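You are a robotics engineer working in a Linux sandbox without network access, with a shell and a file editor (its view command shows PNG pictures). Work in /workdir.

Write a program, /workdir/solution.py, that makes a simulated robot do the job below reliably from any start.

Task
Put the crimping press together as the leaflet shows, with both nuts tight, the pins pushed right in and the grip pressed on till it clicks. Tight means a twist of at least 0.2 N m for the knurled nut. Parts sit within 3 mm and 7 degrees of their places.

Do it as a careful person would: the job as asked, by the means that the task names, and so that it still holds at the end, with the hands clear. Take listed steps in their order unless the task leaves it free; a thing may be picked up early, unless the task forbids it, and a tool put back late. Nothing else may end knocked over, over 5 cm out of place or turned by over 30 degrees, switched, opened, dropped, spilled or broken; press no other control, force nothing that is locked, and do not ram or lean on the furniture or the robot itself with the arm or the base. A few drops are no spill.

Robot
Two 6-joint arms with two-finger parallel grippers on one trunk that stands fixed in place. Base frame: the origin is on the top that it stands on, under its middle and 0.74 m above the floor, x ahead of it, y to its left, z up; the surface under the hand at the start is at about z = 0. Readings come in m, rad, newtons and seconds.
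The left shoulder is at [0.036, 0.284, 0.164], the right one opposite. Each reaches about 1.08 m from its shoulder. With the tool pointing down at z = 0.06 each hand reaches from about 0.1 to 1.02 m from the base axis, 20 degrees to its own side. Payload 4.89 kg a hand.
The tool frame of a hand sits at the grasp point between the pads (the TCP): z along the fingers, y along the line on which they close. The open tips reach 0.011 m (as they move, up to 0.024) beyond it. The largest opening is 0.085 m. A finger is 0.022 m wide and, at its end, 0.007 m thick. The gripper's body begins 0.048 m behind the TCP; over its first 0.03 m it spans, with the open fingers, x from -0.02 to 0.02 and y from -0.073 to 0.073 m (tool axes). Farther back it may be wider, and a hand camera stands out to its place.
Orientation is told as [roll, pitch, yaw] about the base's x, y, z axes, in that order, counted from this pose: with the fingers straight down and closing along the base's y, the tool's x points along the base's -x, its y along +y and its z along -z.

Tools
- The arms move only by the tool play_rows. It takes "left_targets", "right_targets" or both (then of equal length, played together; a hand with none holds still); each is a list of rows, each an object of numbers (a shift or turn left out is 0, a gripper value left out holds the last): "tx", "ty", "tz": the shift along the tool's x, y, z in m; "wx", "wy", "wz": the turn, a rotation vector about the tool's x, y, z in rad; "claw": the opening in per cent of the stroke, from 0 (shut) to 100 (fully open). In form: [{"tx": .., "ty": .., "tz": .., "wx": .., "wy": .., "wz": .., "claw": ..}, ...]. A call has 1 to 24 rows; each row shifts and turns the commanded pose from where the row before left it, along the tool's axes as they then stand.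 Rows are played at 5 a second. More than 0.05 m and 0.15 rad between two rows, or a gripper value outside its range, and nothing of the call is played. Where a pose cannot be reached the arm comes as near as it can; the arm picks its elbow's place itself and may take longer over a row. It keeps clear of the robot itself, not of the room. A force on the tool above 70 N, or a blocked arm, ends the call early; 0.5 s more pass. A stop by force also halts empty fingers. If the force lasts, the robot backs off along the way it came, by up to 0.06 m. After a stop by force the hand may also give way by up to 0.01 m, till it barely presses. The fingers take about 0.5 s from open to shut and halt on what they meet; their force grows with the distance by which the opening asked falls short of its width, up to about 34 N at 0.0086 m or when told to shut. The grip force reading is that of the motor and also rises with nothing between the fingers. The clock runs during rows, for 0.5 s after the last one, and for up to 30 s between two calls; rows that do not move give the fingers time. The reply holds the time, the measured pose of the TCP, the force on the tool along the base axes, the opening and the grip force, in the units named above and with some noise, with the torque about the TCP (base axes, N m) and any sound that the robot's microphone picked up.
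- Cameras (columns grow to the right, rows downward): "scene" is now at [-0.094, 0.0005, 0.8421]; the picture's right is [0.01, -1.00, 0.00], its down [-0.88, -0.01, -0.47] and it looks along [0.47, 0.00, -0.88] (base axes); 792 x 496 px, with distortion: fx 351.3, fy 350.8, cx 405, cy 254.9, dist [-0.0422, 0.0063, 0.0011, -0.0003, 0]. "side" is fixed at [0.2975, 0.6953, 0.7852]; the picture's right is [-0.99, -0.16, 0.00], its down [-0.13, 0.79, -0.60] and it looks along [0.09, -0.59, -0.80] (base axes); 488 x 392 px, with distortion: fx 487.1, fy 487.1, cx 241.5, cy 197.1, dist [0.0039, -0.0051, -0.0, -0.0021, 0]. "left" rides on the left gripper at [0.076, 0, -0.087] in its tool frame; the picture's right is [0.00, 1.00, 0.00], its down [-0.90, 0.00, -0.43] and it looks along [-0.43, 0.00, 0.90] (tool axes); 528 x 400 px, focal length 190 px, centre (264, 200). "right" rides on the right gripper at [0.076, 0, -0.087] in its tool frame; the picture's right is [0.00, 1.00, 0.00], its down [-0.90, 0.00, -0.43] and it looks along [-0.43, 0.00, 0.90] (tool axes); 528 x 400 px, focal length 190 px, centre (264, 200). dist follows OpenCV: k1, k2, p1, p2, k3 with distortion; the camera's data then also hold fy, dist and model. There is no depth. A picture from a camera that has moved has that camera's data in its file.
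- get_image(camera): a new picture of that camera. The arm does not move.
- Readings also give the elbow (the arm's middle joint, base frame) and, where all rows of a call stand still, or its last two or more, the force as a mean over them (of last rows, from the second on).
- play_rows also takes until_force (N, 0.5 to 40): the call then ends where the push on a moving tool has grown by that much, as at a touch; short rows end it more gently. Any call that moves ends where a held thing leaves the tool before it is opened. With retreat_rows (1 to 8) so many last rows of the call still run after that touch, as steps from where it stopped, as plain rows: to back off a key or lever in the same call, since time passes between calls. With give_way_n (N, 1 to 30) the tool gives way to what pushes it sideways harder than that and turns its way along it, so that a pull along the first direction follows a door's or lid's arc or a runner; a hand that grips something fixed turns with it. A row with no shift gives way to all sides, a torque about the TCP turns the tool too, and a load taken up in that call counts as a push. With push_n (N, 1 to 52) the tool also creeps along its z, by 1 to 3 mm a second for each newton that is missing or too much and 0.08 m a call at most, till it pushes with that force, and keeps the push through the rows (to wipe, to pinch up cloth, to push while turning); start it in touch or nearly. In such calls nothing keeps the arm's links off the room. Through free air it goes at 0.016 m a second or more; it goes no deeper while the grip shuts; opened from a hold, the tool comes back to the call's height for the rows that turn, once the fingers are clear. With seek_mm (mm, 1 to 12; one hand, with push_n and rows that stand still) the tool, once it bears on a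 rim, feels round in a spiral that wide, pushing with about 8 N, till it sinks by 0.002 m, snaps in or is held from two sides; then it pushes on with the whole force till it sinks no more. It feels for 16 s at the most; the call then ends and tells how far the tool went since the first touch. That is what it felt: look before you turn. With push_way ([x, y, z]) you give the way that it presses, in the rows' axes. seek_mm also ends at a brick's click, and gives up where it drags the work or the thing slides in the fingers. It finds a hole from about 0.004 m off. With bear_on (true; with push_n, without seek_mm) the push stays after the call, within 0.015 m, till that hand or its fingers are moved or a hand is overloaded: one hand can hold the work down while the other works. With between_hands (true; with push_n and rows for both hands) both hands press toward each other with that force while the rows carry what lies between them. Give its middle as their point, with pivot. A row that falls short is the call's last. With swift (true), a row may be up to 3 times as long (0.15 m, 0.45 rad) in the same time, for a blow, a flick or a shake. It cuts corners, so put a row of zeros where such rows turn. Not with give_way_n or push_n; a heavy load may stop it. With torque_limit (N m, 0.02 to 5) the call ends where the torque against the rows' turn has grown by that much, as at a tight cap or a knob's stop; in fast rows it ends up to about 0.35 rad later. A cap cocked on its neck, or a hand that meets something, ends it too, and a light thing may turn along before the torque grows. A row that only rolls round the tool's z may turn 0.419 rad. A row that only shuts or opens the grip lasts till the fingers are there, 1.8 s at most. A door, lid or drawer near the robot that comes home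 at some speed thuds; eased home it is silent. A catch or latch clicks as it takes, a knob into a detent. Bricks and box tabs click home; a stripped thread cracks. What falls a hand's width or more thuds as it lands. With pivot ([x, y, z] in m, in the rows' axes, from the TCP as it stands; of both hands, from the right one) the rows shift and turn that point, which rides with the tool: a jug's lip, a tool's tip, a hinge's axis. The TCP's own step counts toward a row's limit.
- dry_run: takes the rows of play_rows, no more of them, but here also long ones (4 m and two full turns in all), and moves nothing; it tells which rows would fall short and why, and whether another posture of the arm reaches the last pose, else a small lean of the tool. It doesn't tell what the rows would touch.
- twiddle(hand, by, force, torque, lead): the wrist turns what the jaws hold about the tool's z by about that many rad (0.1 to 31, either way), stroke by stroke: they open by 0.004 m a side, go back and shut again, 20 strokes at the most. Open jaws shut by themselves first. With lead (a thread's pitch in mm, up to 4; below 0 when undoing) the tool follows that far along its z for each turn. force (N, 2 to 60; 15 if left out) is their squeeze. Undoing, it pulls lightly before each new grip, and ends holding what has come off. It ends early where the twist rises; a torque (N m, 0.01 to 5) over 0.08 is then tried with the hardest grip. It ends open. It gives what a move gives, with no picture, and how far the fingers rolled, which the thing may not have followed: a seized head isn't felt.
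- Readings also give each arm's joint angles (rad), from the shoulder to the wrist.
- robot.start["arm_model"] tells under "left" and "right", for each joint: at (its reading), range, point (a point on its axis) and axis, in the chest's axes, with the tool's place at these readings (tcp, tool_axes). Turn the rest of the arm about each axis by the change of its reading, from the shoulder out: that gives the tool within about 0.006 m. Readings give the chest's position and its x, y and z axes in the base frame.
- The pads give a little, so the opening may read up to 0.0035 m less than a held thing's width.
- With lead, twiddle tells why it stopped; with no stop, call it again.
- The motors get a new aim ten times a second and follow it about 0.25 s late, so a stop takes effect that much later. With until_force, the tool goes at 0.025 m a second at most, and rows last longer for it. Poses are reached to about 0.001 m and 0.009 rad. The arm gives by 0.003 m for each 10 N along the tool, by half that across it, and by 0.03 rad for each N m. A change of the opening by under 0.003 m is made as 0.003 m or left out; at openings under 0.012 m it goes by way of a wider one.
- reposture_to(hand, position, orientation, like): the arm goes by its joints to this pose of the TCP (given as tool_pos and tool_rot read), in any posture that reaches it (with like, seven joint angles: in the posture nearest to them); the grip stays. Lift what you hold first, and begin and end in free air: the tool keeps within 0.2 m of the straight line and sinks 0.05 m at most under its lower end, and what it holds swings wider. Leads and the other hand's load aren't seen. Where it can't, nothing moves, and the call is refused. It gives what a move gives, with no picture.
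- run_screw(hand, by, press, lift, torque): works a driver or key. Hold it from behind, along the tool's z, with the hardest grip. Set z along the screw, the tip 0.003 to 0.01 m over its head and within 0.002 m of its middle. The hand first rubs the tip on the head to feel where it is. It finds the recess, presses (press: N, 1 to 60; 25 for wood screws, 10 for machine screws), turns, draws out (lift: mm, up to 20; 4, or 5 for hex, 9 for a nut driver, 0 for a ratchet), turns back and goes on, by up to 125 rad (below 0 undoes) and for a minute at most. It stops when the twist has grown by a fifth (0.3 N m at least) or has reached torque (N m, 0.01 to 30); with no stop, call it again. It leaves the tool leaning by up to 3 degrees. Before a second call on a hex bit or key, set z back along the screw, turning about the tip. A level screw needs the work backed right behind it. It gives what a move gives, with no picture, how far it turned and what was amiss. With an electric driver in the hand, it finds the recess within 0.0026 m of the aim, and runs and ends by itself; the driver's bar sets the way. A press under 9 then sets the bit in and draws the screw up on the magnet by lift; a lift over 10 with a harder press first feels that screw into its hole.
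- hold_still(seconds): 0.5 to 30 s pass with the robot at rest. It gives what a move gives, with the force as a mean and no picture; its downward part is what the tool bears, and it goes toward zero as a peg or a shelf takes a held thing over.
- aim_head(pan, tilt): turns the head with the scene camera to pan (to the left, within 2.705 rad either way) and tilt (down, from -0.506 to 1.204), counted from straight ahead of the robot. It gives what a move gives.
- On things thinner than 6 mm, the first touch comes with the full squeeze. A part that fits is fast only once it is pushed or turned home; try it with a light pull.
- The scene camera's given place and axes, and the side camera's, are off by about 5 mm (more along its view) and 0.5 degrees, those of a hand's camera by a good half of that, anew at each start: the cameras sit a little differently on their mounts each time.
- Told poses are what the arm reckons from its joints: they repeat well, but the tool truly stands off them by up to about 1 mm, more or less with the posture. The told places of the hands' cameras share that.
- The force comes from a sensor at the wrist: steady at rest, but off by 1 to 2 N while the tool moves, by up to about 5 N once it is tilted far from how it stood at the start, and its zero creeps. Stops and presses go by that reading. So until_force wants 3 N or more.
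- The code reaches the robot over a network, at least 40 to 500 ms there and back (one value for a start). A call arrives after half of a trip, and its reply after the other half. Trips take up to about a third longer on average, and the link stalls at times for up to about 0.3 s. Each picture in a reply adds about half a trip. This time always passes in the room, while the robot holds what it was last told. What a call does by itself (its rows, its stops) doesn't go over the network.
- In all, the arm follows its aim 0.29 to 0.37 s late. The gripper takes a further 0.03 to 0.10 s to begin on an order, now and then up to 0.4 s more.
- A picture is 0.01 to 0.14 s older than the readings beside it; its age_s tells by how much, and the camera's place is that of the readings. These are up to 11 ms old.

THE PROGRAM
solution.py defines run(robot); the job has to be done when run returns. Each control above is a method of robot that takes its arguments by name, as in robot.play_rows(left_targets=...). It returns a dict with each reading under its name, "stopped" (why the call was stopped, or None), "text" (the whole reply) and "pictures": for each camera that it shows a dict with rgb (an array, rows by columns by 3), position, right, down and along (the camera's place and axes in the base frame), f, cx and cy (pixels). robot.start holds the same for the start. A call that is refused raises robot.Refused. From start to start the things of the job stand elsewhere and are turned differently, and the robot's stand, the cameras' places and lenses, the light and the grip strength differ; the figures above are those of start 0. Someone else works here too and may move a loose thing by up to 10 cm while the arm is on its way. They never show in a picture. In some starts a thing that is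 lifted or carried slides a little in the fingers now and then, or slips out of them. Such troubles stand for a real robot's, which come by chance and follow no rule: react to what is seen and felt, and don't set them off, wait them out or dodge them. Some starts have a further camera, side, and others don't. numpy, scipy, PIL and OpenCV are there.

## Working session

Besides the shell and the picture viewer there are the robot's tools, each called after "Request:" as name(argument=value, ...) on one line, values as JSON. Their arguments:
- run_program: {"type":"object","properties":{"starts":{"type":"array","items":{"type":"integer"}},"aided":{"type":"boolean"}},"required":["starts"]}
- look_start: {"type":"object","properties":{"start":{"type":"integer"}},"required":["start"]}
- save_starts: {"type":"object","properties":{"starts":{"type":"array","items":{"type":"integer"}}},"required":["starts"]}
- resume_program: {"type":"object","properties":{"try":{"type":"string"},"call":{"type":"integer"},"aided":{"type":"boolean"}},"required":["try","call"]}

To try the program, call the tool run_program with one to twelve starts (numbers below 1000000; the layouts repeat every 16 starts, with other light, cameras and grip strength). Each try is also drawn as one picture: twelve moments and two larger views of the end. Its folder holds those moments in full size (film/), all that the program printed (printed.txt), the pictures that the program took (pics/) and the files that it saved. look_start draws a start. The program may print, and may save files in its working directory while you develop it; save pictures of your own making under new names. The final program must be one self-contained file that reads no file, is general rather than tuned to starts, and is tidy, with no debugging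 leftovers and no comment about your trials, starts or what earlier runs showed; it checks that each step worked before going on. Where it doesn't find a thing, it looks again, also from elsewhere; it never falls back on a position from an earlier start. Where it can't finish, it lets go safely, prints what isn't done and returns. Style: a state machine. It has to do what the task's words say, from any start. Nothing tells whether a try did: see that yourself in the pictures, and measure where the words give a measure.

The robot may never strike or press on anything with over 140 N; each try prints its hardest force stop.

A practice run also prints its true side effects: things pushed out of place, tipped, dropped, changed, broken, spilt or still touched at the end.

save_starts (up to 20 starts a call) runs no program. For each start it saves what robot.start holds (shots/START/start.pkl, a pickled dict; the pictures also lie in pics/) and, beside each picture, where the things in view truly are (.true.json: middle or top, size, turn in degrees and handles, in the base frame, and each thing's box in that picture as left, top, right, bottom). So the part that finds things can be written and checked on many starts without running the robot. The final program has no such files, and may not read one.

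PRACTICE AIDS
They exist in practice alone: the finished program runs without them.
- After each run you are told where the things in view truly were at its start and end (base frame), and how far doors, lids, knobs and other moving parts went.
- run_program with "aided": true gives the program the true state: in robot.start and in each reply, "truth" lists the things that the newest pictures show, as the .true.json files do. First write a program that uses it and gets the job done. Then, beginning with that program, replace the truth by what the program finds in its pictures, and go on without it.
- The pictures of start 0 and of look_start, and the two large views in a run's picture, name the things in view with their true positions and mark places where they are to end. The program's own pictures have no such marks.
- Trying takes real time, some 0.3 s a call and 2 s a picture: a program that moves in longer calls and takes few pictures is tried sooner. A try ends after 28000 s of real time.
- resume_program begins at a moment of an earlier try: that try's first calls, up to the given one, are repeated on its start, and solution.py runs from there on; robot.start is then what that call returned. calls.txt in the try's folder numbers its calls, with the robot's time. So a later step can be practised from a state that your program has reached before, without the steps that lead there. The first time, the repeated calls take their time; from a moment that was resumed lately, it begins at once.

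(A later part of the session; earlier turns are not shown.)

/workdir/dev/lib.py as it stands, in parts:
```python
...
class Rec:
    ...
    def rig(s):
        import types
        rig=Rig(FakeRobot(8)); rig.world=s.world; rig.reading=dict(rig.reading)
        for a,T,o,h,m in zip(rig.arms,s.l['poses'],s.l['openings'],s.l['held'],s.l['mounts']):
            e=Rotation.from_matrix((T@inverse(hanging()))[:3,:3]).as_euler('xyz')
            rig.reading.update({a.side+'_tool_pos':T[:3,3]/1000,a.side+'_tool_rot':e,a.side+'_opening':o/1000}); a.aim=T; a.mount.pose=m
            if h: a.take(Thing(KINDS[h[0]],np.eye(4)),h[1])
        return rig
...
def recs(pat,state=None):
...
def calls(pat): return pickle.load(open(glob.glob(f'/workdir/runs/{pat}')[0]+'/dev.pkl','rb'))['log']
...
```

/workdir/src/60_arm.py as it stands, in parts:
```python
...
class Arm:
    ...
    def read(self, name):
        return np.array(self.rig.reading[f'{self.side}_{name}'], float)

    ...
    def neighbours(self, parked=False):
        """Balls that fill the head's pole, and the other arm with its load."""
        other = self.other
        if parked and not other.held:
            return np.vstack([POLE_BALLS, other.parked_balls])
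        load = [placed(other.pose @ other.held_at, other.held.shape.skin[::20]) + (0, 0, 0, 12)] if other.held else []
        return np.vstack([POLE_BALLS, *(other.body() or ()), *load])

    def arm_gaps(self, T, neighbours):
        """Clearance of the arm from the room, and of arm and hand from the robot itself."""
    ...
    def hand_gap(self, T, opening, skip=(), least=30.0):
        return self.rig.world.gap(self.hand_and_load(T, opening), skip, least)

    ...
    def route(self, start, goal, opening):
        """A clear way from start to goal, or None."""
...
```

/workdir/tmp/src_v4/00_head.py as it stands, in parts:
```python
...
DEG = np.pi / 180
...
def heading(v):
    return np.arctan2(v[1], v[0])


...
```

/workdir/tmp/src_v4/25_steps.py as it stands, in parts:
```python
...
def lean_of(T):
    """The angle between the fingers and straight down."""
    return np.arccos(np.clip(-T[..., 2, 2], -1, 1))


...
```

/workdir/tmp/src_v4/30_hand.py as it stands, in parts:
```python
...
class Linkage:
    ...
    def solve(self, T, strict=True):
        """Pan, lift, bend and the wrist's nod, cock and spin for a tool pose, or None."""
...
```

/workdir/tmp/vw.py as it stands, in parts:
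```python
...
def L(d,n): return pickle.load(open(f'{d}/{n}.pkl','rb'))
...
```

```bash
cd /workdir && sed -n 160,164p runs/020_start48/printed.txt | cut -c1-200; cat dev/lib.py; cat src/25_steps.py
```

```text
  [264 527s] check [791.66   0.89   0.14] [789.6    0.88   0.1 ]
the press head is in
  [264 527s] == knurled nut  right cost 4.2 hold 0.6 lean 12->10 short 0.0 [ 200. -134.    9.]
  [269 540s] refit 2 200 0.59 [-0.22  0.18  0.27] 4.3 True
  [273 546s] grip 25.5 25.8 <[ 0.62 -0.15 -0.12] [-2  1  5]> [-0.2  0.   0.8] 22.9
import glob,pickle,sys,os,time,json
for _f in sorted(glob.glob('/workdir/src/*.py')): exec(compile(open(_f).read(),_f,'exec'))
sys.path.insert(0,'/workdir/tmp')
from vw import tile
def start(s): return pickle.load(open(f'/workdir/shots/{s}/start.pkl','rb'))
def survey(s):
    d=pickle.load(open(glob.glob(f'/workdir/runs/00[56]_start{s}/survey.pkl')[0],'rb'))
    mounts={k:Estimate(CAMERA,(3,3,3,.006,.006,.006)) for k in('left','right')}
    pics=[Picture(v['shot'],v['tool'],mounts[v['side']],v['opening']) for v in d['views']]
    for p,v in zip(pics,d['views']): p.name=v['side']+v['name']; p.shot=v['shot']; p.read=v['tool']
    return d['frame'],pics,mounts
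def truth(s):
    seen={}
    for f in glob.glob(f'/workdir/shots/{s}/pics/*.true.json'):
        for t in json.load(open(f))['things']: seen[(t['name'],tuple(t['centre']))]=t
    return [(n,np.array(c)*1000,t) for (n,c),t in sorted(seen.items())]
def show(p,centre,k=4,w=200,h=200,items=(),label='',img=None):
    c=p.pixels(np.array([centre],float))[0]
    M=np.array([[-k,0,k*c[0]+w/2],[0,-k,k*c[1]+h/2]])
    im=cv2.warpAffine(np.ascontiguousarray(p.rgb[:,:,::-1] if img is None else img),M,(w,h),flags=cv2.INTER_CUBIC); im=(255*(im/255.)**0.8).astype(np.uint8)
    for shape,T in items:
        u=Sighting(p,shape,Estimate(T),None).edges()[1]
        for a in u@M[:,:2].T+M[:,2]:
            if abs(a).max()<5000: cv2.circle(im,tuple(np.round(a*4).astype(int)),3,(255,0,255),-1,cv2.LINE_AA,2)
    cv2.putText(im,label,(3,12),0,0.42,(0,0,255),1)
    return im
np.set_printoptions(precision=2,suppress=True,linewidth=200)
def calibrated(s):
    F,pics,m=survey(s); f=f'/workdir/tmp/cal{s}.pkl'
    if not os.path.exists(f): G=calibrate(F,pics); pickle.dump((G,{k:v.pose for k,v in m.items()}),open(f,'wb'))
    G,mm=pickle.load(open(f,'rb'))
    for k in m: m[k].pose=mm[k]
    return G,pics
def bestviews(pics,c,n,bodies=()):
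    ok=[p for p in pics if p.shows(np.array([c],float),bodies)[0]]
    return sorted(ok,key=lambda p:np.linalg.norm(p.pose[:3,3]-c))[:n]
def closeup(name,side,s=2,d='runs/003_start2'):
    shot=pickle.load(open(f'/workdir/{d}/v_{name}.pkl','rb'))
    G,mm=pickle.load(open(f'/workdir/tmp/cal{s}.pkl','rb'))
    axes=Rotation.from_matrix(np.stack([shot['right'],shot['down'],shot['along']],1)).as_matrix()
    tool=pose(1000*shot['position'],axes)@inverse(CAMERA)@shift(-0.28,0.48,0)
    p=Picture(shot,tool,Estimate(mm[side]),85); p.wood=[(BOARD,G)]; p.name=name; return p
def found(s):
    K={k.name:k for k in KINDS}
    return [Thing(K[n],T) for n,T in pickle.load(open(f'/workdir/tmp/found{s}.pkl','rb'))[0]]
class FakeRobot:
    Refused=RuntimeError
    def __init__(s,i): s.start=start(i)
FEET=[np.array(v,float) for v in([60,420,0],[60,-420,0],[-15,0,0])]
def note(*a): print('   ',*a)
def off(A,B):
    D=inverse(A)@B
    return f'<{D[:3,3]} {(turn_of(D)*1000).round().astype(int)}>'
class Rec:
    """One recorded look: picture, world, held part."""
    def __init__(s,d,l):
        s.d,s.l,s.call,s.state,s.side,s.done=d,l,l['calls'],l['state'],l['side'],l['done']; s.i=['left','right'].index(s.side)
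        s.held=l['held'][s.i]; s.name=f"{os.path.basename(d)[:3]}s{d.split('start')[1]}c{s.call}"
    def world(s):
        w=World(s.l['frame'],FEET)
        for k,T,flat,fitted in s.l['things']: w.things.append(Thing(KINDS[k],T,flat)); w.things[-1].fitted=fitted
        return w
    def picture(s):
        f=s.l['file']
        shot=dict(rgb=cv2.imread(f+'.png')[:,:,::-1].copy(),**{k:s.l[k] for k in('f','cx','cy')}) if 'f' in s.l else None
        if shot is None:
            j=json.load(open(f+'.json')); shot=dict(rgb=cv2.imread(f+'.png')[:,:,::-1].copy(),f=j['f'],cx=j['cx'],cy=j['cy'])
        p=Picture(shot,s.l['tool'],Estimate(s.l['mounts'][s.i],(3,3,3,.006,.006,.006)),s.l['opening']); p.wood=[(BOARD,s.l['frame'])]; p.name=s.name
        return p
    def rig(s):
        import types
        rig=Rig(FakeRobot(8)); rig.world=s.world; rig.reading=dict(rig.reading)
        for a,T,o,h,m in zip(rig.arms,s.l['poses'],s.l['openings'],s.l['held'],s.l['mounts']):
            e=Rotation.from_matrix((T@inverse(hanging()))[:3,:3]).as_euler('xyz')
            rig.reading.update({a.side+'_tool_pos':T[:3,3]/1000,a.side+'_tool_rot':e,a.side+'_opening':o/1000}); a.aim=T; a.mount.pose=m
            if h: a.take(Thing(KINDS[h[0]],np.eye(4)),h[1])
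        return rig
    @property
    def arm(s): return s.rig.arms[s.i]
    @property
    def watch(s): return Watch(s.rig,Planner(s.rig))
def recs(pat,state=None):
    out=[]
    for d in sorted(glob.glob(f'/workdir/runs/{pat}' if 'start' in pat else f'/workdir/runs/{pat}*')):
        if not os.path.exists(d+'/dev.pkl'): continue
        ls=pickle.load(open(d+'/dev.pkl','rb'))['looks']
        fs=sorted((f[:-4] for f in glob.glob(d+'/pics/*.png') if f.endswith(('_left.png','_right.png'))),key=lambda f:int(os.path.basename(f).split('_')[0]))
        for l,f in zip(ls,fs[-len(ls):]):
            assert f.endswith(l['side']); l['file']=f
        out+=[Rec(d,l) for l in ls if state in(None,l['state'])]
    return out
def calls(pat): return pickle.load(open(glob.glob(f'/workdir/runs/{pat}')[0]+'/dev.pkl','rb'))['log']
class KinRobot(FakeRobot):
    """Follows rows exactly; no contacts.  hook(name,kw) may give a dict of overrides."""
    def __init__(s,i,width=0):
        super().__init__(i); s.r=dict(s.start); s.width=width; s.n=0; s.hook=lambda n,k:{}; s.time=0
        s.T={k:pose(1000*np.array(s.r[k+'_tool_pos']))@hanging(*s.r[k+'_tool_rot'][::-1]) for k in('left','right')}
        s.L={k:Linkage(s.r['arm_model'][k],1000*np.array(s.r['chest position'])) for k in s.T}
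    def put(s,k,T):
        s.T[k]=T; q=s.L[k].solve(T,False); j=list(s.r[k+'_joint angles']); last=j[-1]*s.L[k].spin_sign
        j[-1]=(last+wrap(q[5]-last))*s.L[k].spin_sign; assert abs(j[-1])<3.06,'joint 6'
        s.r.update({k+'_tool_pos':T[:3,3]/1000,k+'_tool_rot':Rotation.from_matrix((T@inverse(hanging()))[:3,:3]).as_euler('xyz'),k+'_joint angles':j})
    def play_rows(s,**kw):
        s.r=dict(s.r,text='',stopped=None); s.n+=1
        for k in s.T:
            rows=kw.get(k+'_targets',[]); assert len(rows)<=24; s.time+=len(rows)*0.2+0.5*bool(rows)
            for w in rows:
                d=np.array([w[a] for a in('tx','ty','tz')])*1000; v=np.array([w[a] for a in('wx','wy','wz')])
                assert np.linalg.norm(d)<=50 and (np.linalg.norm(v)<=0.15 or np.linalg.norm(v[:2])<1e-4 and abs(v[2])<0.419),w
                s.put(k,s.T[k]@pose(d)@turn(v))
                if 'claw' in w: s.r[k+'_opening']=max(w['claw']*STROKE/100,s.width)/1000
        s.r.update(s.hook('play_rows',kw)); return s.r
    def twiddle(s,**kw): return dict(s.r,text='torque asked')


# ---------------------------------------------------------------- the leaflet

def lean_of(T):
    """The angle between the fingers and straight down."""
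    return np.arccos(np.clip(-T[..., 2, 2], -1, 1))


def variants(kind, T, step=15):
    """The poses in which a part looks just as it does in T."""
    spins = np.arange(0, 360, step) if kind.round else [0]
    return np.array([T @ S @ turn(a * DEG * Z) for S in kind.symmetries for a in spins])


class Step:
    """A part's place in the press frame, the way in which it goes there, and over how long a run.

    It meets a rim at the start of the run, and at the further distances `rims` from its place.  It may be
    let go `drop` short of its place, and held with the tool up to `lean` off the vertical.  One with `slack`
    bears that far short of its place, and is screwed or clicked home afterwards.
    """

    slant = 0.0

    def __init__(self, kind, place, run, rims=(), way=-Z, drop=0.0, lean=100 * DEG, push=6.0, slack=0.0):
        self.kind, self.place, self.run, self.way, self.entries = kind, place, run, way, (run, *rims)
        self.drop, self.lean, self.push, self.slack = drop, lean, push, slack

    def tilt_of(self, T):
        """How far a part in that pose has to be tipped for this step."""
        return np.arccos(np.clip((variants(self.kind, T)[:, 2, :3] @ self.place[2, :3]).max(), -1, 1))

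    def places(self, frame, tool):
        """The poses in which the part may be let go, when the tool has that pose in the part's frame."""
        return variants(self.kind, frame @ self.place)


class Rest(Step):
    """Setting a part down on one of its sides, in order to take it anew.  It may be let go aslant, to tip on to that side."""

    slant = 35 * DEG

    def __init__(self, kind, spot, down):
        super().__init__(kind, swing(down, -Z) @ pose(-kind.shape.middle), 15, drop=6, lean=62 * DEG)
        self.spot, self.is_upright = spot, kind.round and abs(down[2]) > 0.99
        self.is_steady = not self.is_upright or kind not in (PUNCH, DIE_PIN, PIVOT_PIN)

    def aslant(self, place, tool):
        """The place, tipped so that the tool leans less, and standing on the ground."""
        fingers = (place @ tool)[:3, 2]
        tipped = [turn(a * unit(cross(fingers, 1e-6 * X - Z))) @ place for a in np.arange(0, 51, 5) * DEG]
        heights = [-apply(T, self.kind.shape.corners)[:, 2].min() for T in tipped]
        k = max(0, min(np.argmax(heights) - 3, round(angle(fingers, -Z) / (5 * DEG)) - 6))
        return shift(z=heights[k]) @ tipped[k]

    def places(self, frame, tool):
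        level = variants(self.kind, self.place, 360 if self.is_upright else 15)
        tipped = [self.aslant(place, tool) for place in level[lean_of(level @ tool) < self.lean + self.slant]]
        return np.reshape([frame @ self.spot @ turn(yaw * DEG * Z) @ T for T in tipped for yaw in range(0, 360, 30)], (-1, 4, 4))


def on_posts(kind, z, **more):
    return [Step(kind, shift(0, s * POST_Y, z), STUD_TOP - z, [SHOULDER - z], **more) for s in SIDES]


PIVOT_Z = 152.2
LEVER_PLACE = shift(z=PIVOT_Z + 3) @ turn(-LEVER_RISE * X)
LEAFLET = [Step(DIE, shift(z=BASE_TOP), 39, way=X, lean=25 * DEG, push=7),
           Step(DIE_PIN, shift(DIE_PIN_X, 0, 19), 14, push=20),
           *on_posts(SEAT, 33, drop=62),
           *on_posts(SPRING, 45, drop=45),
           *on_posts(BUSH, 85, drop=10),
           Step(RAM, shift(z=89), STUD_TOP - 89, [SHOULDER - 89, 16], lean=15 * DEG),
           Step(PUNCH, shift(z=64.5), 40, drop=12),
           Step(CAP, shift(z=107.5), 7),
           Step(HEAD, shift(z=SHOULDER), STUD_TOP - SHOULDER, lean=15 * DEG),
           *on_posts(NUT, 139, slack=7.5),
           Step(LEVER, LEVER_PLACE, 24, push=4),
           Step(PIVOT_PIN, shift(20.6, 0, PIVOT_Z) @ swing(Z, -X), 36, way=X, push=7),
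           Step(GRIP, LEVER_PLACE @ shift(y=-94.5) @ swing(Z, -Y), 21, way=LEVER_PLACE[:3, 1], slack=3)]
```

```bash
cd /workdir && cat > tmp/h1.py <<'EOF'
exec(open('/workdir/dev/lib.py').read())
R=recs('020_start48')
for r in R:
    if 274<=r.call<=300: print(r.call,r.side,r.state,[ (T[:3,3].round(), round(lean_of(T)/DEG), round(heading(-T[:3,0])/DEG)) for T in r.l['poses']])
r=[x for x in R if x.call==278][0]; rig=r.rig; L,Rr=rig.arms
print('gaps',L.arm_gaps(L.aim,L.neighbours()),L.hand_gap(L.aim,L.opening),L.linkage.solve(L.aim,False))
print('park',L.arm_gaps(L.parking,L.neighbours()),L.linkage.solve(L.parking))
print(L.route(L.aim,L.parking,L.opening) is None)
for c in calls('020_start48'):
    if 276<=c[0]<=290: print(c[0],c[1],c[2],[l for l in c[3].split('\n') if l.startswith(('left_tool','left_joint','stopped'))])
EOF
python3 tmp/h1.py; cat src/30_hand.py
```

```text
276 right align [(array([459., 399., 341.]), 0, 0), (array([324., 110., 194.]), 10, 0)]
278 left align [(array([185., 158., 274.]), 48, -20), (array([324., 110., 194.]), 10, 0)]
280 right align [(array([185., 158., 275.]), 48, -20), (array([323., 111., 195.]), 10, 0)]
282 left align [(array([222., 110., 257.]), 48, 0), (array([323., 111., 195.]), 10, 0)]
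284 right align [(array([222., 111., 257.]), 48, 0), (array([324., 110., 195.]), 10, -15)]
286 left align [(array([222., 111., 257.]), 48, 0), (array([323., 110., 195.]), 10, -15)]
294 left search [(array([287., 224., 136.]), 22, 0), (array([ 460., -398.,  342.]), 0, 0)]
296 left search [(array([338., 269., 135.]), 22, -100), (array([ 460., -398.,  342.]), 0, 0)]
299 left search [(array([337., 219., 144.]), 5, 140), (array([ 460., -398.,  342.]), 0, 0)]
gaps (30.0, np.float64(50.40917472571502)) 30.0 [-1.07 -0.8   2.59  0.69  0.51  0.53]
park (30.0, np.float64(87.1360771806307)) [ 0.29 -0.27  1.82  0.    0.   -0.29]
True
276 get_image {'camera': 'right'} []
277 play_rows {} ['left_tool_pos: [0.185, 0.1582, 0.2745]', 'left_tool_rot: [0.001, -0.836, -0.352]', 'left_joint angles: [1.073, -0.798, 0.0, 2.594, 2.489, 2.084, 0.532]']
278 get_image {'camera': 'left'} []
279 play_rows {} ['left_tool_pos: [0.185, 0.1583, 0.2746]', 'left_tool_rot: [0.001, -0.836, -0.352]', 'left_joint angles: [1.072, -0.798, 0.0, 2.594, 2.487, 2.082, 0.532]']
280 get_image {'camera': 'right'} []
281 play_rows {} ['left_tool_pos: [0.2225, 0.1104, 0.2573]', 'left_tool_rot: [0.002, -0.841, 0.001]', 'left_joint angles: [1.183, -0.389, 0.0, 2.429, 2.436, 2.335, 1.025]']
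282 get_image {'camera': 'left'} []
283 play_rows {} ['left_tool_pos: [0.2223, 0.1106, 0.2572]', 'left_tool_rot: [0.002, -0.841, 0.001]', 'left_joint angles: [1.183, -0.391, 0.0, 2.429, 2.435, 2.335, 1.025]']
284 get_image {'camera': 'right'} []
285 play_rows {} ['left_tool_pos: [0.2223, 0.1106, 0.2572]', 'left_tool_rot: [0.002, -0.841, 0.001]', 'left_joint angles: [1.183, -0.391, 0.0, 2.429, 2.435, 2.334, 1.025]']
286 get_image {'camera': 'left'} []
287 play_rows {} ['left_tool_pos: [0.2232, 0.1105, 0.2574]', 'left_tool_rot: [0.002, -0.841, 0.001]', 'left_joint angles: [1.18, -0.389, 0.0, 2.429, 2.44, 2.334, 1.021]']
288 play_rows {} ['left_tool_pos: [0.2232, 0.1105, 0.2574]', 'left_tool_rot: [0.002, -0.841, 0.001]', 'left_joint angles: [1.18, -0.389, 0.0, 2.429, 2.438, 2.334, 1.021]']
289 play_rows {'until_force': 3.0} ['left_tool_pos: [0.2232, 0.1105, 0.2574]', 'left_tool_rot: [0.002, -0.841, 0.001]', 'left_joint angles: [1.18, -0.389, 0.0, 2.429, 2.438, 2.334, 1.021]', "stopped in row 13 (right hand): the force on the tool changed by as much as was asked; the commanded pose now lies on the row's line, as far along as the tool got"]
290 play_rows {} ['left_tool_pos: [0.2232, 0.1105, 0.2574]', 'left_tool_rot: [0.002, -0.841, 0.001]', 'left_joint angles: [1.18, -0.389, 0.0, 2.429, 2.438, 2.334, 1.021]']


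# ---------------------------------------------------------------- the robot's own shape

STROKE = 85.2
CAMERA = shift(76, 0, -87) @ turn(-0.4445 * Y) @ turn(np.pi / 2 * Z)
POLE_BALLS = np.linspace((-15, 0, 0, 45), (-60, 0, 850, 45), 26)
HAND_BALLS = np.array([(79, 0, -97, 22), (55, 0, -110, 12), (-42, 0, -101, 28), (0, 0, -105, 42), (0, 0, -140, 42)], float)
ROUGH_HAND = np.vstack([HAND_BALLS, [(0, y, z, r) for s in SIDES for y, z, r in ((s * 35, -65, 35), (s * 45, -10, 22))]])


def tip_reach(opening):
    """How far the finger tips lie beyond the TCP."""
    return np.sqrt(57.15 ** 2 - (opening / 2 - 6) ** 2) - 32.9


def pad(opening, side):
    tip = tip_reach(opening)
    return box((-11, 11), side * (opening / 2 + np.array([0.2, 6.8])), (tip - 37.5, tip))


@functools.lru_cache(None)
def hand_pieces(opening):
    y, tip = opening / 2, tip_reach(opening)
    knuckle = (60 + 8 * np.sqrt(opening / STROKE), -63 - 0.3 * opening)
    outlines = [(9.5, [(y + 6, tip - 7), (y + 12, tip - 7), (y + 13.5, tip - 40), (y + 6, tip - 40)]),
                (14, [(y + 2, tip - 38), (y + 13, tip - 38), (y + 29, tip - 45), (y + 22, tip - 53), (y + 2, tip - 48)]),
                (12, [(y + 29, tip - 45), (y + 19, tip - 50), (knuckle[0] - 14, knuckle[1] - 4), knuckle]),
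                (19.5, [(y + 2, tip - 46), (y + 13, tip - 50), (20, -82), (7, -80)])]
    pieces = [slab([(-22, -48), (22, -48), (41, -70), (38, -95), (-38, -95), (-41, -70)], 0, (-18, 18))]
    for s in SIDES:
        pieces += [pad(opening, s)] + [slab([(s * a, b) for a, b in outline], 0, (-half, half)) for half, outline in outlines]
    return pieces


@functools.lru_cache(None)
def hand_shape(opening):
    return Shape(hand_pieces(opening), spacing=100.0)


WRIST = Shape([rod(42, -260, -90), box((-68, 100), (-24, 24), (-122, -76))], spacing=100.0)


@functools.lru_cache(None)
def hand_balls(opening):
    """The hand as rows of x, y, z, radius; the rough parts behind the fingers get some slack."""
    points = np.vstack([skin_of(corners, 4.0 if corners[:, 2].min() > -35 else 7.0) for corners in hand_pieces(opening)])
    return np.vstack([np.c_[points, np.where(points[:, 2] < tip_reach(opening) - 39, 1.5, 0.0)], HAND_BALLS])


def balls_along(capsules, step=35.0):
    ends = np.array([[(*a, r), (*b, r)] for a, b, r in capsules])
    counts = (np.linalg.norm(ends[:, 1] - ends[:, 0], axis=1) / step).astype(int) + 1
    return np.vstack([a + np.outer(np.arange(n + 1) / n, b - a) for (a, b), n in zip(ends, counts)])


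def gap_between(a, b):
    return (cdist(a[:, :3], b[:, :3]) - a[:, 3:] - b[:, 3]).min()


class Linkage:
    """Kinematics of one arm, elbow up, from the robot's own description of it."""

    def __init__(self, model, chest):
        points = chest + 1000 * np.array(model['point'])
        self.foot = points[0] * (1, 1, 0)
        self.height = points[1][2]
        self.upper, self.fore, self.wrist, self.flange = 425.0, 392.0, 100.0, 242.0
        self.offset = 134.0 * np.sign(-self.foot[1])
        self.ranges = np.array(model['range'])
        self.spin_sign = -np.sign(np.array(model['tool_axes'])[2] @ model['axis'][-1])

    def frame(self, pan):
        return np.array([np.cos(pan), np.sin(pan), 0]), np.array([-np.sin(pan), np.cos(pan), 0])

    def solve(self, T, strict=True):
        """Pan, lift, bend and the wrist's nod, cock and spin for a tool pose, or None."""
        centre = T[:3, 3] - self.flange * T[:3, 2] - self.foot
        if np.hypot(*centre[:2]) < abs(self.offset) + 15:
            return None
        pan = heading(centre) - np.arcsin(self.offset / np.hypot(*centre[:2]))
        ahead, across = self.frame(pan)
        cock = np.arcsin(T[:3, 2] @ across)
        if abs(cock) > 1.2:
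            return None
        link = unit(cross(T[:3, 2], across))
        first = centre - self.wrist * link
        out, up = first @ ahead, first[2] - self.height
        cosine = (out ** 2 + up ** 2 - self.upper ** 2 - self.fore ** 2) / (2 * self.upper * self.fore)
        bend = np.arccos(np.clip(cosine, -1, 1))
        lift = np.arctan2(out, up) - np.arctan2(self.fore * np.sin(bend), self.upper + self.fore * np.cos(bend))
        nod = np.arctan2(link[2], link @ ahead)
        spin = np.arctan2(-T[:3, 1] @ link, -T[:3, 0] @ link)
        joints = np.array([pan, lift, 0, bend, lift + bend + nod, np.pi / 2, spin])
        inside = (joints > self.ranges[:, 0] + 0.05) & (joints < self.ranges[:, 1] - 0.05)
        if strict and not (bend > 0.3 and inside[[0, 1, 3, 4, 6]].all()):
            return None
        return np.array([pan, lift, bend, nod, cock, spin])

    def axes(self, pan, nod, cock, spin):
        return (turn(pan * Z) @ turn(-nod * Y) @ turn(cock * X) @ hanging(spin))[:3, :3]

    def links(self, T, posture):
        """Balls that fill the shoulder and upper arm, the forearm, and the wrist."""
        pan, lift, bend, nod = posture[:4]
        ahead, across = self.frame(pan)
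        inward = across * np.sign(self.offset)
        shoulder = self.foot + self.height * Z
        elbow = shoulder + self.upper * (np.sin(lift) * ahead + np.cos(lift) * Z)
        first = elbow + self.fore * (np.sin(lift + bend) * ahead + np.cos(lift + bend) * Z)
        centre = T[:3, 3] - self.flange * T[:3, 2]
        link = np.cos(nod) * ahead + np.sin(nod) * Z
        root = [(self.foot + 20 * Z, self.foot + 60 * Z, 68), (self.foot + 60 * Z, shoulder + 20 * Z, 60),
                (shoulder + 38 * inward, shoulder + 158 * inward, 60), (shoulder + 138 * inward, elbow + 138 * inward, 50)]
        fore = [(elbow + 27 * inward, elbow + 147 * inward, 56), (elbow + 7 * inward, first + 7 * inward, 40)]
        wrist = [(first - 13 * inward, first + 127 * inward, 40), (centre - 120 * link, centre, 40),
                 (centre - 20 * T[:3, 2], centre + 100 * T[:3, 2], 40)]
        return balls_along(root), balls_along(fore), balls_along(wrist)

    def sweep(self, A, B):
        """Tool poses from A to B, swung round the arm's foot, or None if either is out of reach."""
        a, b = self.solve(A, strict=False), self.solve(B)
        if a is None or b is None:
            return None
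        ends = [np.r_[heading(T[:3, 3] - self.foot), np.hypot(*(T[:3, 3] - self.foot)[:2]), T[2, 3], q[[0, 3, 4, 5]]]
                for T, q in ((A, a), (B, b))]
        poses = []
        for way, out, z, *wrist in np.linspace(*ends, 41):
            poses.append(pose(self.foot + (out * np.cos(way), out * np.sin(way), z), self.axes(*wrist)))
        need = max(max(distance(p, q) / 46, np.linalg.norm(turn_of(inverse(p) @ q)) / 0.14) for p, q in zip(poses, poses[1:]))
        count = int(40 * need) + 1
        return [pose(self.foot + (out * np.cos(way), out * np.sin(way), z), self.axes(*wrist))
                for way, out, z, *wrist in np.linspace(*ends, count + 1)[1:]]
```

```bash
cd /workdir && ls src dev tmp | head -150 && wc -l src/*.py && cat tmp/h1.py
```

```text
dev:
base0.py
build.sh
bundle.py
e1.py
e10.py
e2.py
e3.py
e5.py
e6.py
e7.py
e8.py
e9.py
ed.py
hook.py
lib.py
m1.py
m2.py
m3.py
m4.py
m5.py
mk.py

src:
00_head.py
10_shape.py
20_kit.py
25_steps.py
30_hand.py
40_world.py
50_picture.py
55_find.py
60_arm.py
65_plan.py
70_watch.py
75_fit.py
80_job.py

tmp:
P1.pkl
P2.pkl
P3.pkl
a.png
b.png
b1.py
c.png
c1.py
c2.py
cal0.pkl
cal1.pkl
cal10.pkl
cal11.pkl
cal12.pkl
cal13.pkl
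cal14.pkl
cal15.pkl
cal2.pkl
cal3.pkl
cal4.pkl
cal5.pkl
cal6.pkl
cal7.pkl
cal8.pkl
cal9.pkl
cam.py
col.pkl
found0.pkl
found1.pkl
found10.pkl
found11.pkl
found12.pkl
found13.pkl
found14.pkl
found15.pkl
found2.pkl
found3.pkl
found4.pkl
found5.pkl
found6.pkl
found7.pkl
found8.pkl
found9.pkl
g0.py
g1.py
g2.py
g2a.txt
g2b.txt
g3.py
h1.py
k1.py
leaf0.png
leaf1.png
leaf2.png
leaf3.png
leaf4.png
leaf5.png
leaf6.png
leaf7.png
leaf8.png
leaf9.png
m0.png
m1.png
m2.png
m3.png
mont.py
o1.txt
o2.txt
p5.sh
prof.py
s1.py
s2.py
src_v1
src_v2
src_v3
src_v4
t.py
t1.py
t2.py
t3.py
t4.py
t5.py
t6.py
t7.py
t8.py
t8a.txt
t8b.txt
t9.py
truth.py
v1.py
v2.py
v3.py
v4.py
v5.py
vw.py
   108 src/00_head.py
   116 src/10_shape.py
   121 src/20_kit.py
    81 src/25_steps.py
   133 src/30_hand.py
    85 src/40_world.py
   237 src/50_picture.py
   214 src/55_find.py
   282 src/60_arm.py
   185 src/65_plan.py
   163 src/70_watch.py
   142 src/75_fit.py
   308 src/80_job.py
  2175 total
exec(open('/workdir/dev/lib.py').read())
R=recs('020_start48')
for r in R:
    if 274<=r.call<=300: print(r.call,r.side,r.state,[ (T[:3,3].round(), round(lean_of(T)/DEG), round(heading(-T[:3,0])/DEG)) for T in r.l['poses']])
r=[x for x in R if x.call==278][0]; rig=r.rig; L,Rr=rig.arms
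print('gaps',L.arm_gaps(L.aim,L.neighbours()),L.hand_gap(L.aim,L.opening),L.linkage.solve(L.aim,False))
print('park',L.arm_gaps(L.parking,L.neighbours()),L.linkage.solve(L.parking))
print(L.route(L.aim,L.parking,L.opening) is None)
for c in calls('020_start48'):
    if 276<=c[0]<=290: print(c[0],c[1],c[2],[l for l in c[3].split('\n') if l.startswith(('left_tool','left_joint','stopped'))])
```

```bash
cd /workdir && cat src/60_arm.py
```

```text
# ---------------------------------------------------------------- arms

class Rig:
    """The robot, with its newest readings."""

    def __init__(self, robot):
        self.robot, self.reading = robot, robot.start
        self.world, self.heard = None, ''
        self.arms = [Arm(self, side) for side in ('left', 'right')]
        self.arms[0].other, self.arms[1].other = self.arms[::-1]

    def call(self, name, **arguments):
        try:
            reply = getattr(self.robot, name)(**arguments)
        except self.robot.Refused as refusal:
            raise Trouble(f'{name} was refused: {refusal}')
        if 'left_tool_pos' in reply:
            self.reading = reply
        self.heard += ' '.join(re.findall('heard:.*', reply['text']))
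        return reply

    def lift_bars(self):
        """Allow the poses again that the arms have been kept from."""
        for arm in self.arms:
            arm.barred = []


class Arm:
    """One arm with its hand and camera."""

    MARGIN, CRUISE = 10.0, 66.0

    def __init__(self, rig, side):
        self.rig, self.side, self.other = rig, side, None
        self.linkage = Linkage(rig.reading['arm_model'][side], 1000 * np.array(rig.reading['chest position']))
        self.aim = self.pose
        self.parking = pose(self.linkage.foot * (1, 0.95, 0) + (400, 0, 340)) @ hanging()
        self.mount = Estimate(CAMERA, (3, 3, 3, 0.006, 0.006, 0.006))
        self.held, self.held_at, self.held_width = None, None, 0.0
        self.barred = []

    def read(self, name):
        return np.array(self.rig.reading[f'{self.side}_{name}'], float)

    @property
    def pose(self):
        return pose(1000 * self.read('tool_pos')) @ hanging(*self.read('tool_rot')[::-1])

    @property
    def spin(self):
        """The angle of the last joint, counted against the clock as seen from behind the hand."""
        return float(self.read('joint angles')[-1]) * self.linkage.spin_sign

    @property
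    def opening(self):
        return 1000 * float(self.read('opening'))

    # ------------------------------------------------------------ what the hand holds

    def take(self, thing, held_at):
        self.held, self.held_at, self.held_width = thing, held_at, self.opening
        self.rig.world.in_hand = [thing]

    def let_go(self):
        """Strike the held thing off, and give it."""
        thing, self.held, self.rig.world.in_hand = self.held, None, []
        return thing

    @property
    def hold(self):
        return Hold(0.0, inverse(self.held_at), self.held_width)

    @property
    def has_slipped(self):
        return self.held is not None and self.opening < self.held_width - 2.5

    @property
    def screen(self):
        """The hand and wrist, as bodies that may stand in another camera's way."""
        return [(hand_shape(round(self.opening)), self.pose), (WRIST, self.pose)]

    # ------------------------------------------------------------ playing rows

    def rows(self, poses):
        steps = [inverse(A) @ B for A, B in zip([self.aim] + poses, poses)]
        return [dict(zip(('tx', 'ty', 'tz', 'wx', 'wy', 'wz'), np.r_[S[:3, 3] / 1000, turn_of(S)].round(6).tolist()))
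                for S in steps]

    def play(self, poses, opening=None, **options):
        """One call of rows through the poses; gives the reply."""
        rows = self.rows(poses)
        if opening is not None:
            rows[0]['claw'] = float(np.clip(100 * opening / STROKE, 0, 100))
        reply = self.rig.call('play_rows', **{f'{self.side}_targets': rows}, **options)
        self.aim = self.aim_after(reply['stopped'], [self.aim] + poses)
        if self.has_slipped:
            raise Trouble(f'the {self.held.kind.name} slipped from the fingers')
        if 'out of reach' in reply['text'] and not reply['stopped']:
            self.barred.append(self.aim)
            self.aim = self.pose
            if distance(self.aim, poses[-1]) > 2 or twist(self.aim, poses[-1]) > 0.03:
                raise OutOfReach(f'the {self.side} arm fell short')
        return reply

    def aim_after(self, stopped, poses):
        """The commanded pose after a call that began at the first of the poses."""
        if not stopped:
            return poses[-1]
        row = re.search(r"row (\d+).*lies on the row's line", stopped)
        A, B = poses[min(int(row[1]), len(poses) - 1) - 1:][:2] if row else (self.pose, self.pose)
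        if distance(A, B) < 0.2:
            return self.pose
        way = unit((B - A)[:3, 3])
        return pose(way * (way @ (self.pose - A)[:3, 3])) @ A

    def follow(self, poses, opening=None, rest=0):
        """Go through the poses in free air."""
        poses = poses + poses[-1:] * rest
        for k in range(0, len(poses), 24):
            stopped = self.play(poses[k:k + 24], None if k else opening)['stopped']
            if stopped or distance(self.pose, self.aim) > 5 or twist(self.pose, self.aim) > 0.04:
                self.play(line(self.aim, self.pose)[:24])
                raise Trouble(f'the {self.side} hand did not get through: {stopped or "it is off its way"}')

    def move(self, goal, step=46.0, **more):
        self.follow(line(self.aim, goal, step), **more)

    def feel(self, goal, force, step=4.0, via=None):
        """Go straight toward a pose till something pushes back that hard; gives the distance that is left."""
        poses = line(self.aim if via is None else via, goal, step)
        for k in range(0, len(poses), 24):
            if self.play(poses[k:k + 24], until_force=force)['stopped']:
                break
        return distance(self.pose, goal)

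    def seek(self, way, force, width=4):
        """Feel round for a hole while pushing along a way."""
        self.play([self.aim] * 2, push_n=force, seek_mm=width, push_way=(way @ self.aim[:3, :3]).round(4).tolist())
        self.aim = self.pose

    def set_opening(self, opening):
        self.play([self.aim] * 2, opening)

    def roll_to(self, spin, lead=0.0, opening=None, step=0.41, **options):
        """Roll the hand till its last joint stands at that angle, going `lead` along the tool for each turn."""
        by = self.spin - spin
        shares = np.linspace(0, 1, int(abs(by) / step) + 2)[0 if opening is not None else 1:]
        return self.play([self.aim @ turn(a * Z) @ shift(z=lead * a / (2 * np.pi)) for a in by * shares], opening, **options)

    def look(self):
        shot = self.rig.call('get_image', camera=self.side)['pictures'][self.side]
        self.aim = self.pose
        return Picture(shot, self.pose, self.mount, self.opening)

    # ------------------------------------------------------------ keeping clear

    def body(self, T=None):
        """Balls that fill the arm's root, its forearm, and its wrist and hand; None if T is out of reach."""
        posture = self.linkage.solve(self.pose if T is None else T, strict=T is not None)
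        T = self.pose if T is None else T
        if posture is None:
            return None
        root, fore, wrist = self.linkage.links(T, posture)
        return root, fore, np.vstack([wrist, placed(T, ROUGH_HAND)])

    def parked_balls(self):
        return np.vstack(self.body(self.parking))

    def neighbours(self, parked=False):
        """Balls that fill the head's pole, and the other arm with its load."""
        other = self.other
        if parked and not other.held:
            return np.vstack([POLE_BALLS, other.parked_balls])
        load = [placed(other.pose @ other.held_at, other.held.shape.skin[::20]) + (0, 0, 0, 12)] if other.held else []
        return np.vstack([POLE_BALLS, *(other.body() or ()), *load])

    def arm_gaps(self, T, neighbours):
        """Clearance of the arm from the room, and of arm and hand from the robot itself."""
        body = self.body(T)
        if body is None:
            return -99.0, -99.0
        root, fore, end = body
        wrist, hand = np.split(end, [-len(ROUGH_HAND)])
        own = min(gap_between(wrist, root) - 30, gap_between(hand, np.vstack([root, fore])) - 22,
                  gap_between(np.vstack([fore, end]), neighbours) - 5)
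        return self.rig.world.gap(np.vstack([fore, wrist])), own

    def hand_and_load(self, T, opening):
        load = [placed(self.held_at, self.held.shape.skin[::2])] if self.held else []
        return placed(T, np.vstack([hand_balls(round(opening)), *load]))

    def hand_gap(self, T, opening, skip=(), least=30.0):
        return self.rig.world.gap(self.hand_and_load(T, opening), skip, least)

    def lowest(self, T):
        balls = self.hand_and_load(T, self.opening)
        return (balls[:, 2] - balls[:, 3]).min()

    def is_clear(self, start, poses, opening, margin, ends):
        """Whether a way keeps its margin; near each of the ends, (pose, gap), it may keep less."""
        neighbours = self.neighbours()
        cramped = np.clip(min(self.arm_gaps(start, neighbours)) - 1, -20, self.MARGIN)

        def spare(T):
            need = min([margin] + [gap - 0.7 + 0.1 * max(distance(T, end) - 30, 0) for end, gap in ends])
            return self.hand_gap(T, opening, least=margin + 45) - need

        for A, B in zip([start] + poses, poses):
            left = spare(B)
            if left < 0 or min(self.arm_gaps(B, neighbours)) < cramped:
                return False
            if left < distance(A, B) + 130 * twist(A, B) and min(map(spare, line(A, B, max(left, 10)))) < 0:
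                return False
        return True

    def legs(self, stops, opening, margin, ends):
        """The poses of a way through the stops, with a pause at each; None if it is not clear."""
        poses = []
        for A, B in zip(stops, stops[1:]):
            if distance(A, B) + 100 * twist(A, B) > 0.01:
                leg = line(A, B) if twist(A, B) < 0.2 and distance(A, B) < 250 else self.linkage.sweep(A, B)
                if leg is None or not self.is_clear(A, leg, opening, margin, ends):
                    return None
                poses += poses[-1:] + leg
        return poses or stops[-1:]

    def detours(self, start, goal, is_open):
        """Lists of corners between start and goal, the lowest and simplest first."""
        def over(A, B):
            for height in np.arange(min(A[2, 3], B[2, 3]), 420, 25):
                corners = [shift(z=max(height - T[2, 3], 0)) @ T for T in (A, B)]
                if distance(A, B) < 40 or min(map(self.lowest, corners)) > self.CRUISE:
                    yield corners

        def way_out(T):
            asides = [T, T @ shift(z=-50)] + [pose(d * turn(a * DEG * Z)[:3, 0]) @ T for d in (30, 70) for a in range(0, 360, 45)]
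            return next((A for A in asides if is_open([T, A, shift(z=max(300 - A[2, 3], 0)) @ A])), T)

        yield from over(start, goal)
        A, B = way_out(start), way_out(goal)
        if A is not start or B is not goal:
            yield from ([A, *corners, B] for corners in over(A, B))
        bearing = unit((start[:3, 3] + goal[:3, 3] - 2 * self.linkage.foot) * (1, 1, 0))
        for height, out in itertools.product((280, 380), (380, 500)):
            hub = pose(self.linkage.foot + out * bearing + height * Z) @ hanging(heading(bearing))
            yield from ([hub], [start @ shift(z=-50), hub, goal @ shift(z=-50)], [A, shift(z=100) @ A, hub, shift(z=100) @ B, B])

    def route(self, start, goal, opening):
        """A clear way from start to goal, or None."""
        ends = [(T, self.hand_gap(T, opening)) for T in (start, goal)]
        if ends[1][1] < 0.5 or min(self.arm_gaps(goal, self.neighbours())) < self.MARGIN:
            return None
        for margin in (14.0, 5.0):
            walk = functools.partial(self.legs, opening=opening, margin=margin, ends=ends)
            for corners in self.detours(start, goal, walk):
                poses = walk([start, *corners, goal])
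                if poses:
                    return poses
        return None

    def travel(self, goal, opening=None, rest=0):
        """Go to a pose by a clear way, and set the opening of an empty hand on the way."""
        if opening and opening < self.opening - 25:
            self.set_opening(opening)
        poses = self.route(self.aim, goal, max(self.opening, opening or 0))
        if poses is None:
            raise Trouble(f'no clear way for the {self.side} hand')
        self.follow(poses, opening, rest)

    def come_clear(self):
        """Draw an empty hand back from what it is near, and its last joint from the end of its range."""
        if self.hand_gap(self.aim, self.opening) < 15:
            self.feel(self.aim @ shift(z=-50), 15.0, 5.0)
        if abs(self.spin) > 2.95:
            self.roll_to(2.8 * np.sign(self.spin))

    def park(self):
        if distance(self.aim, self.parking) + 100 * twist(self.aim, self.parking) > 20:
            self.travel(self.parking)
```

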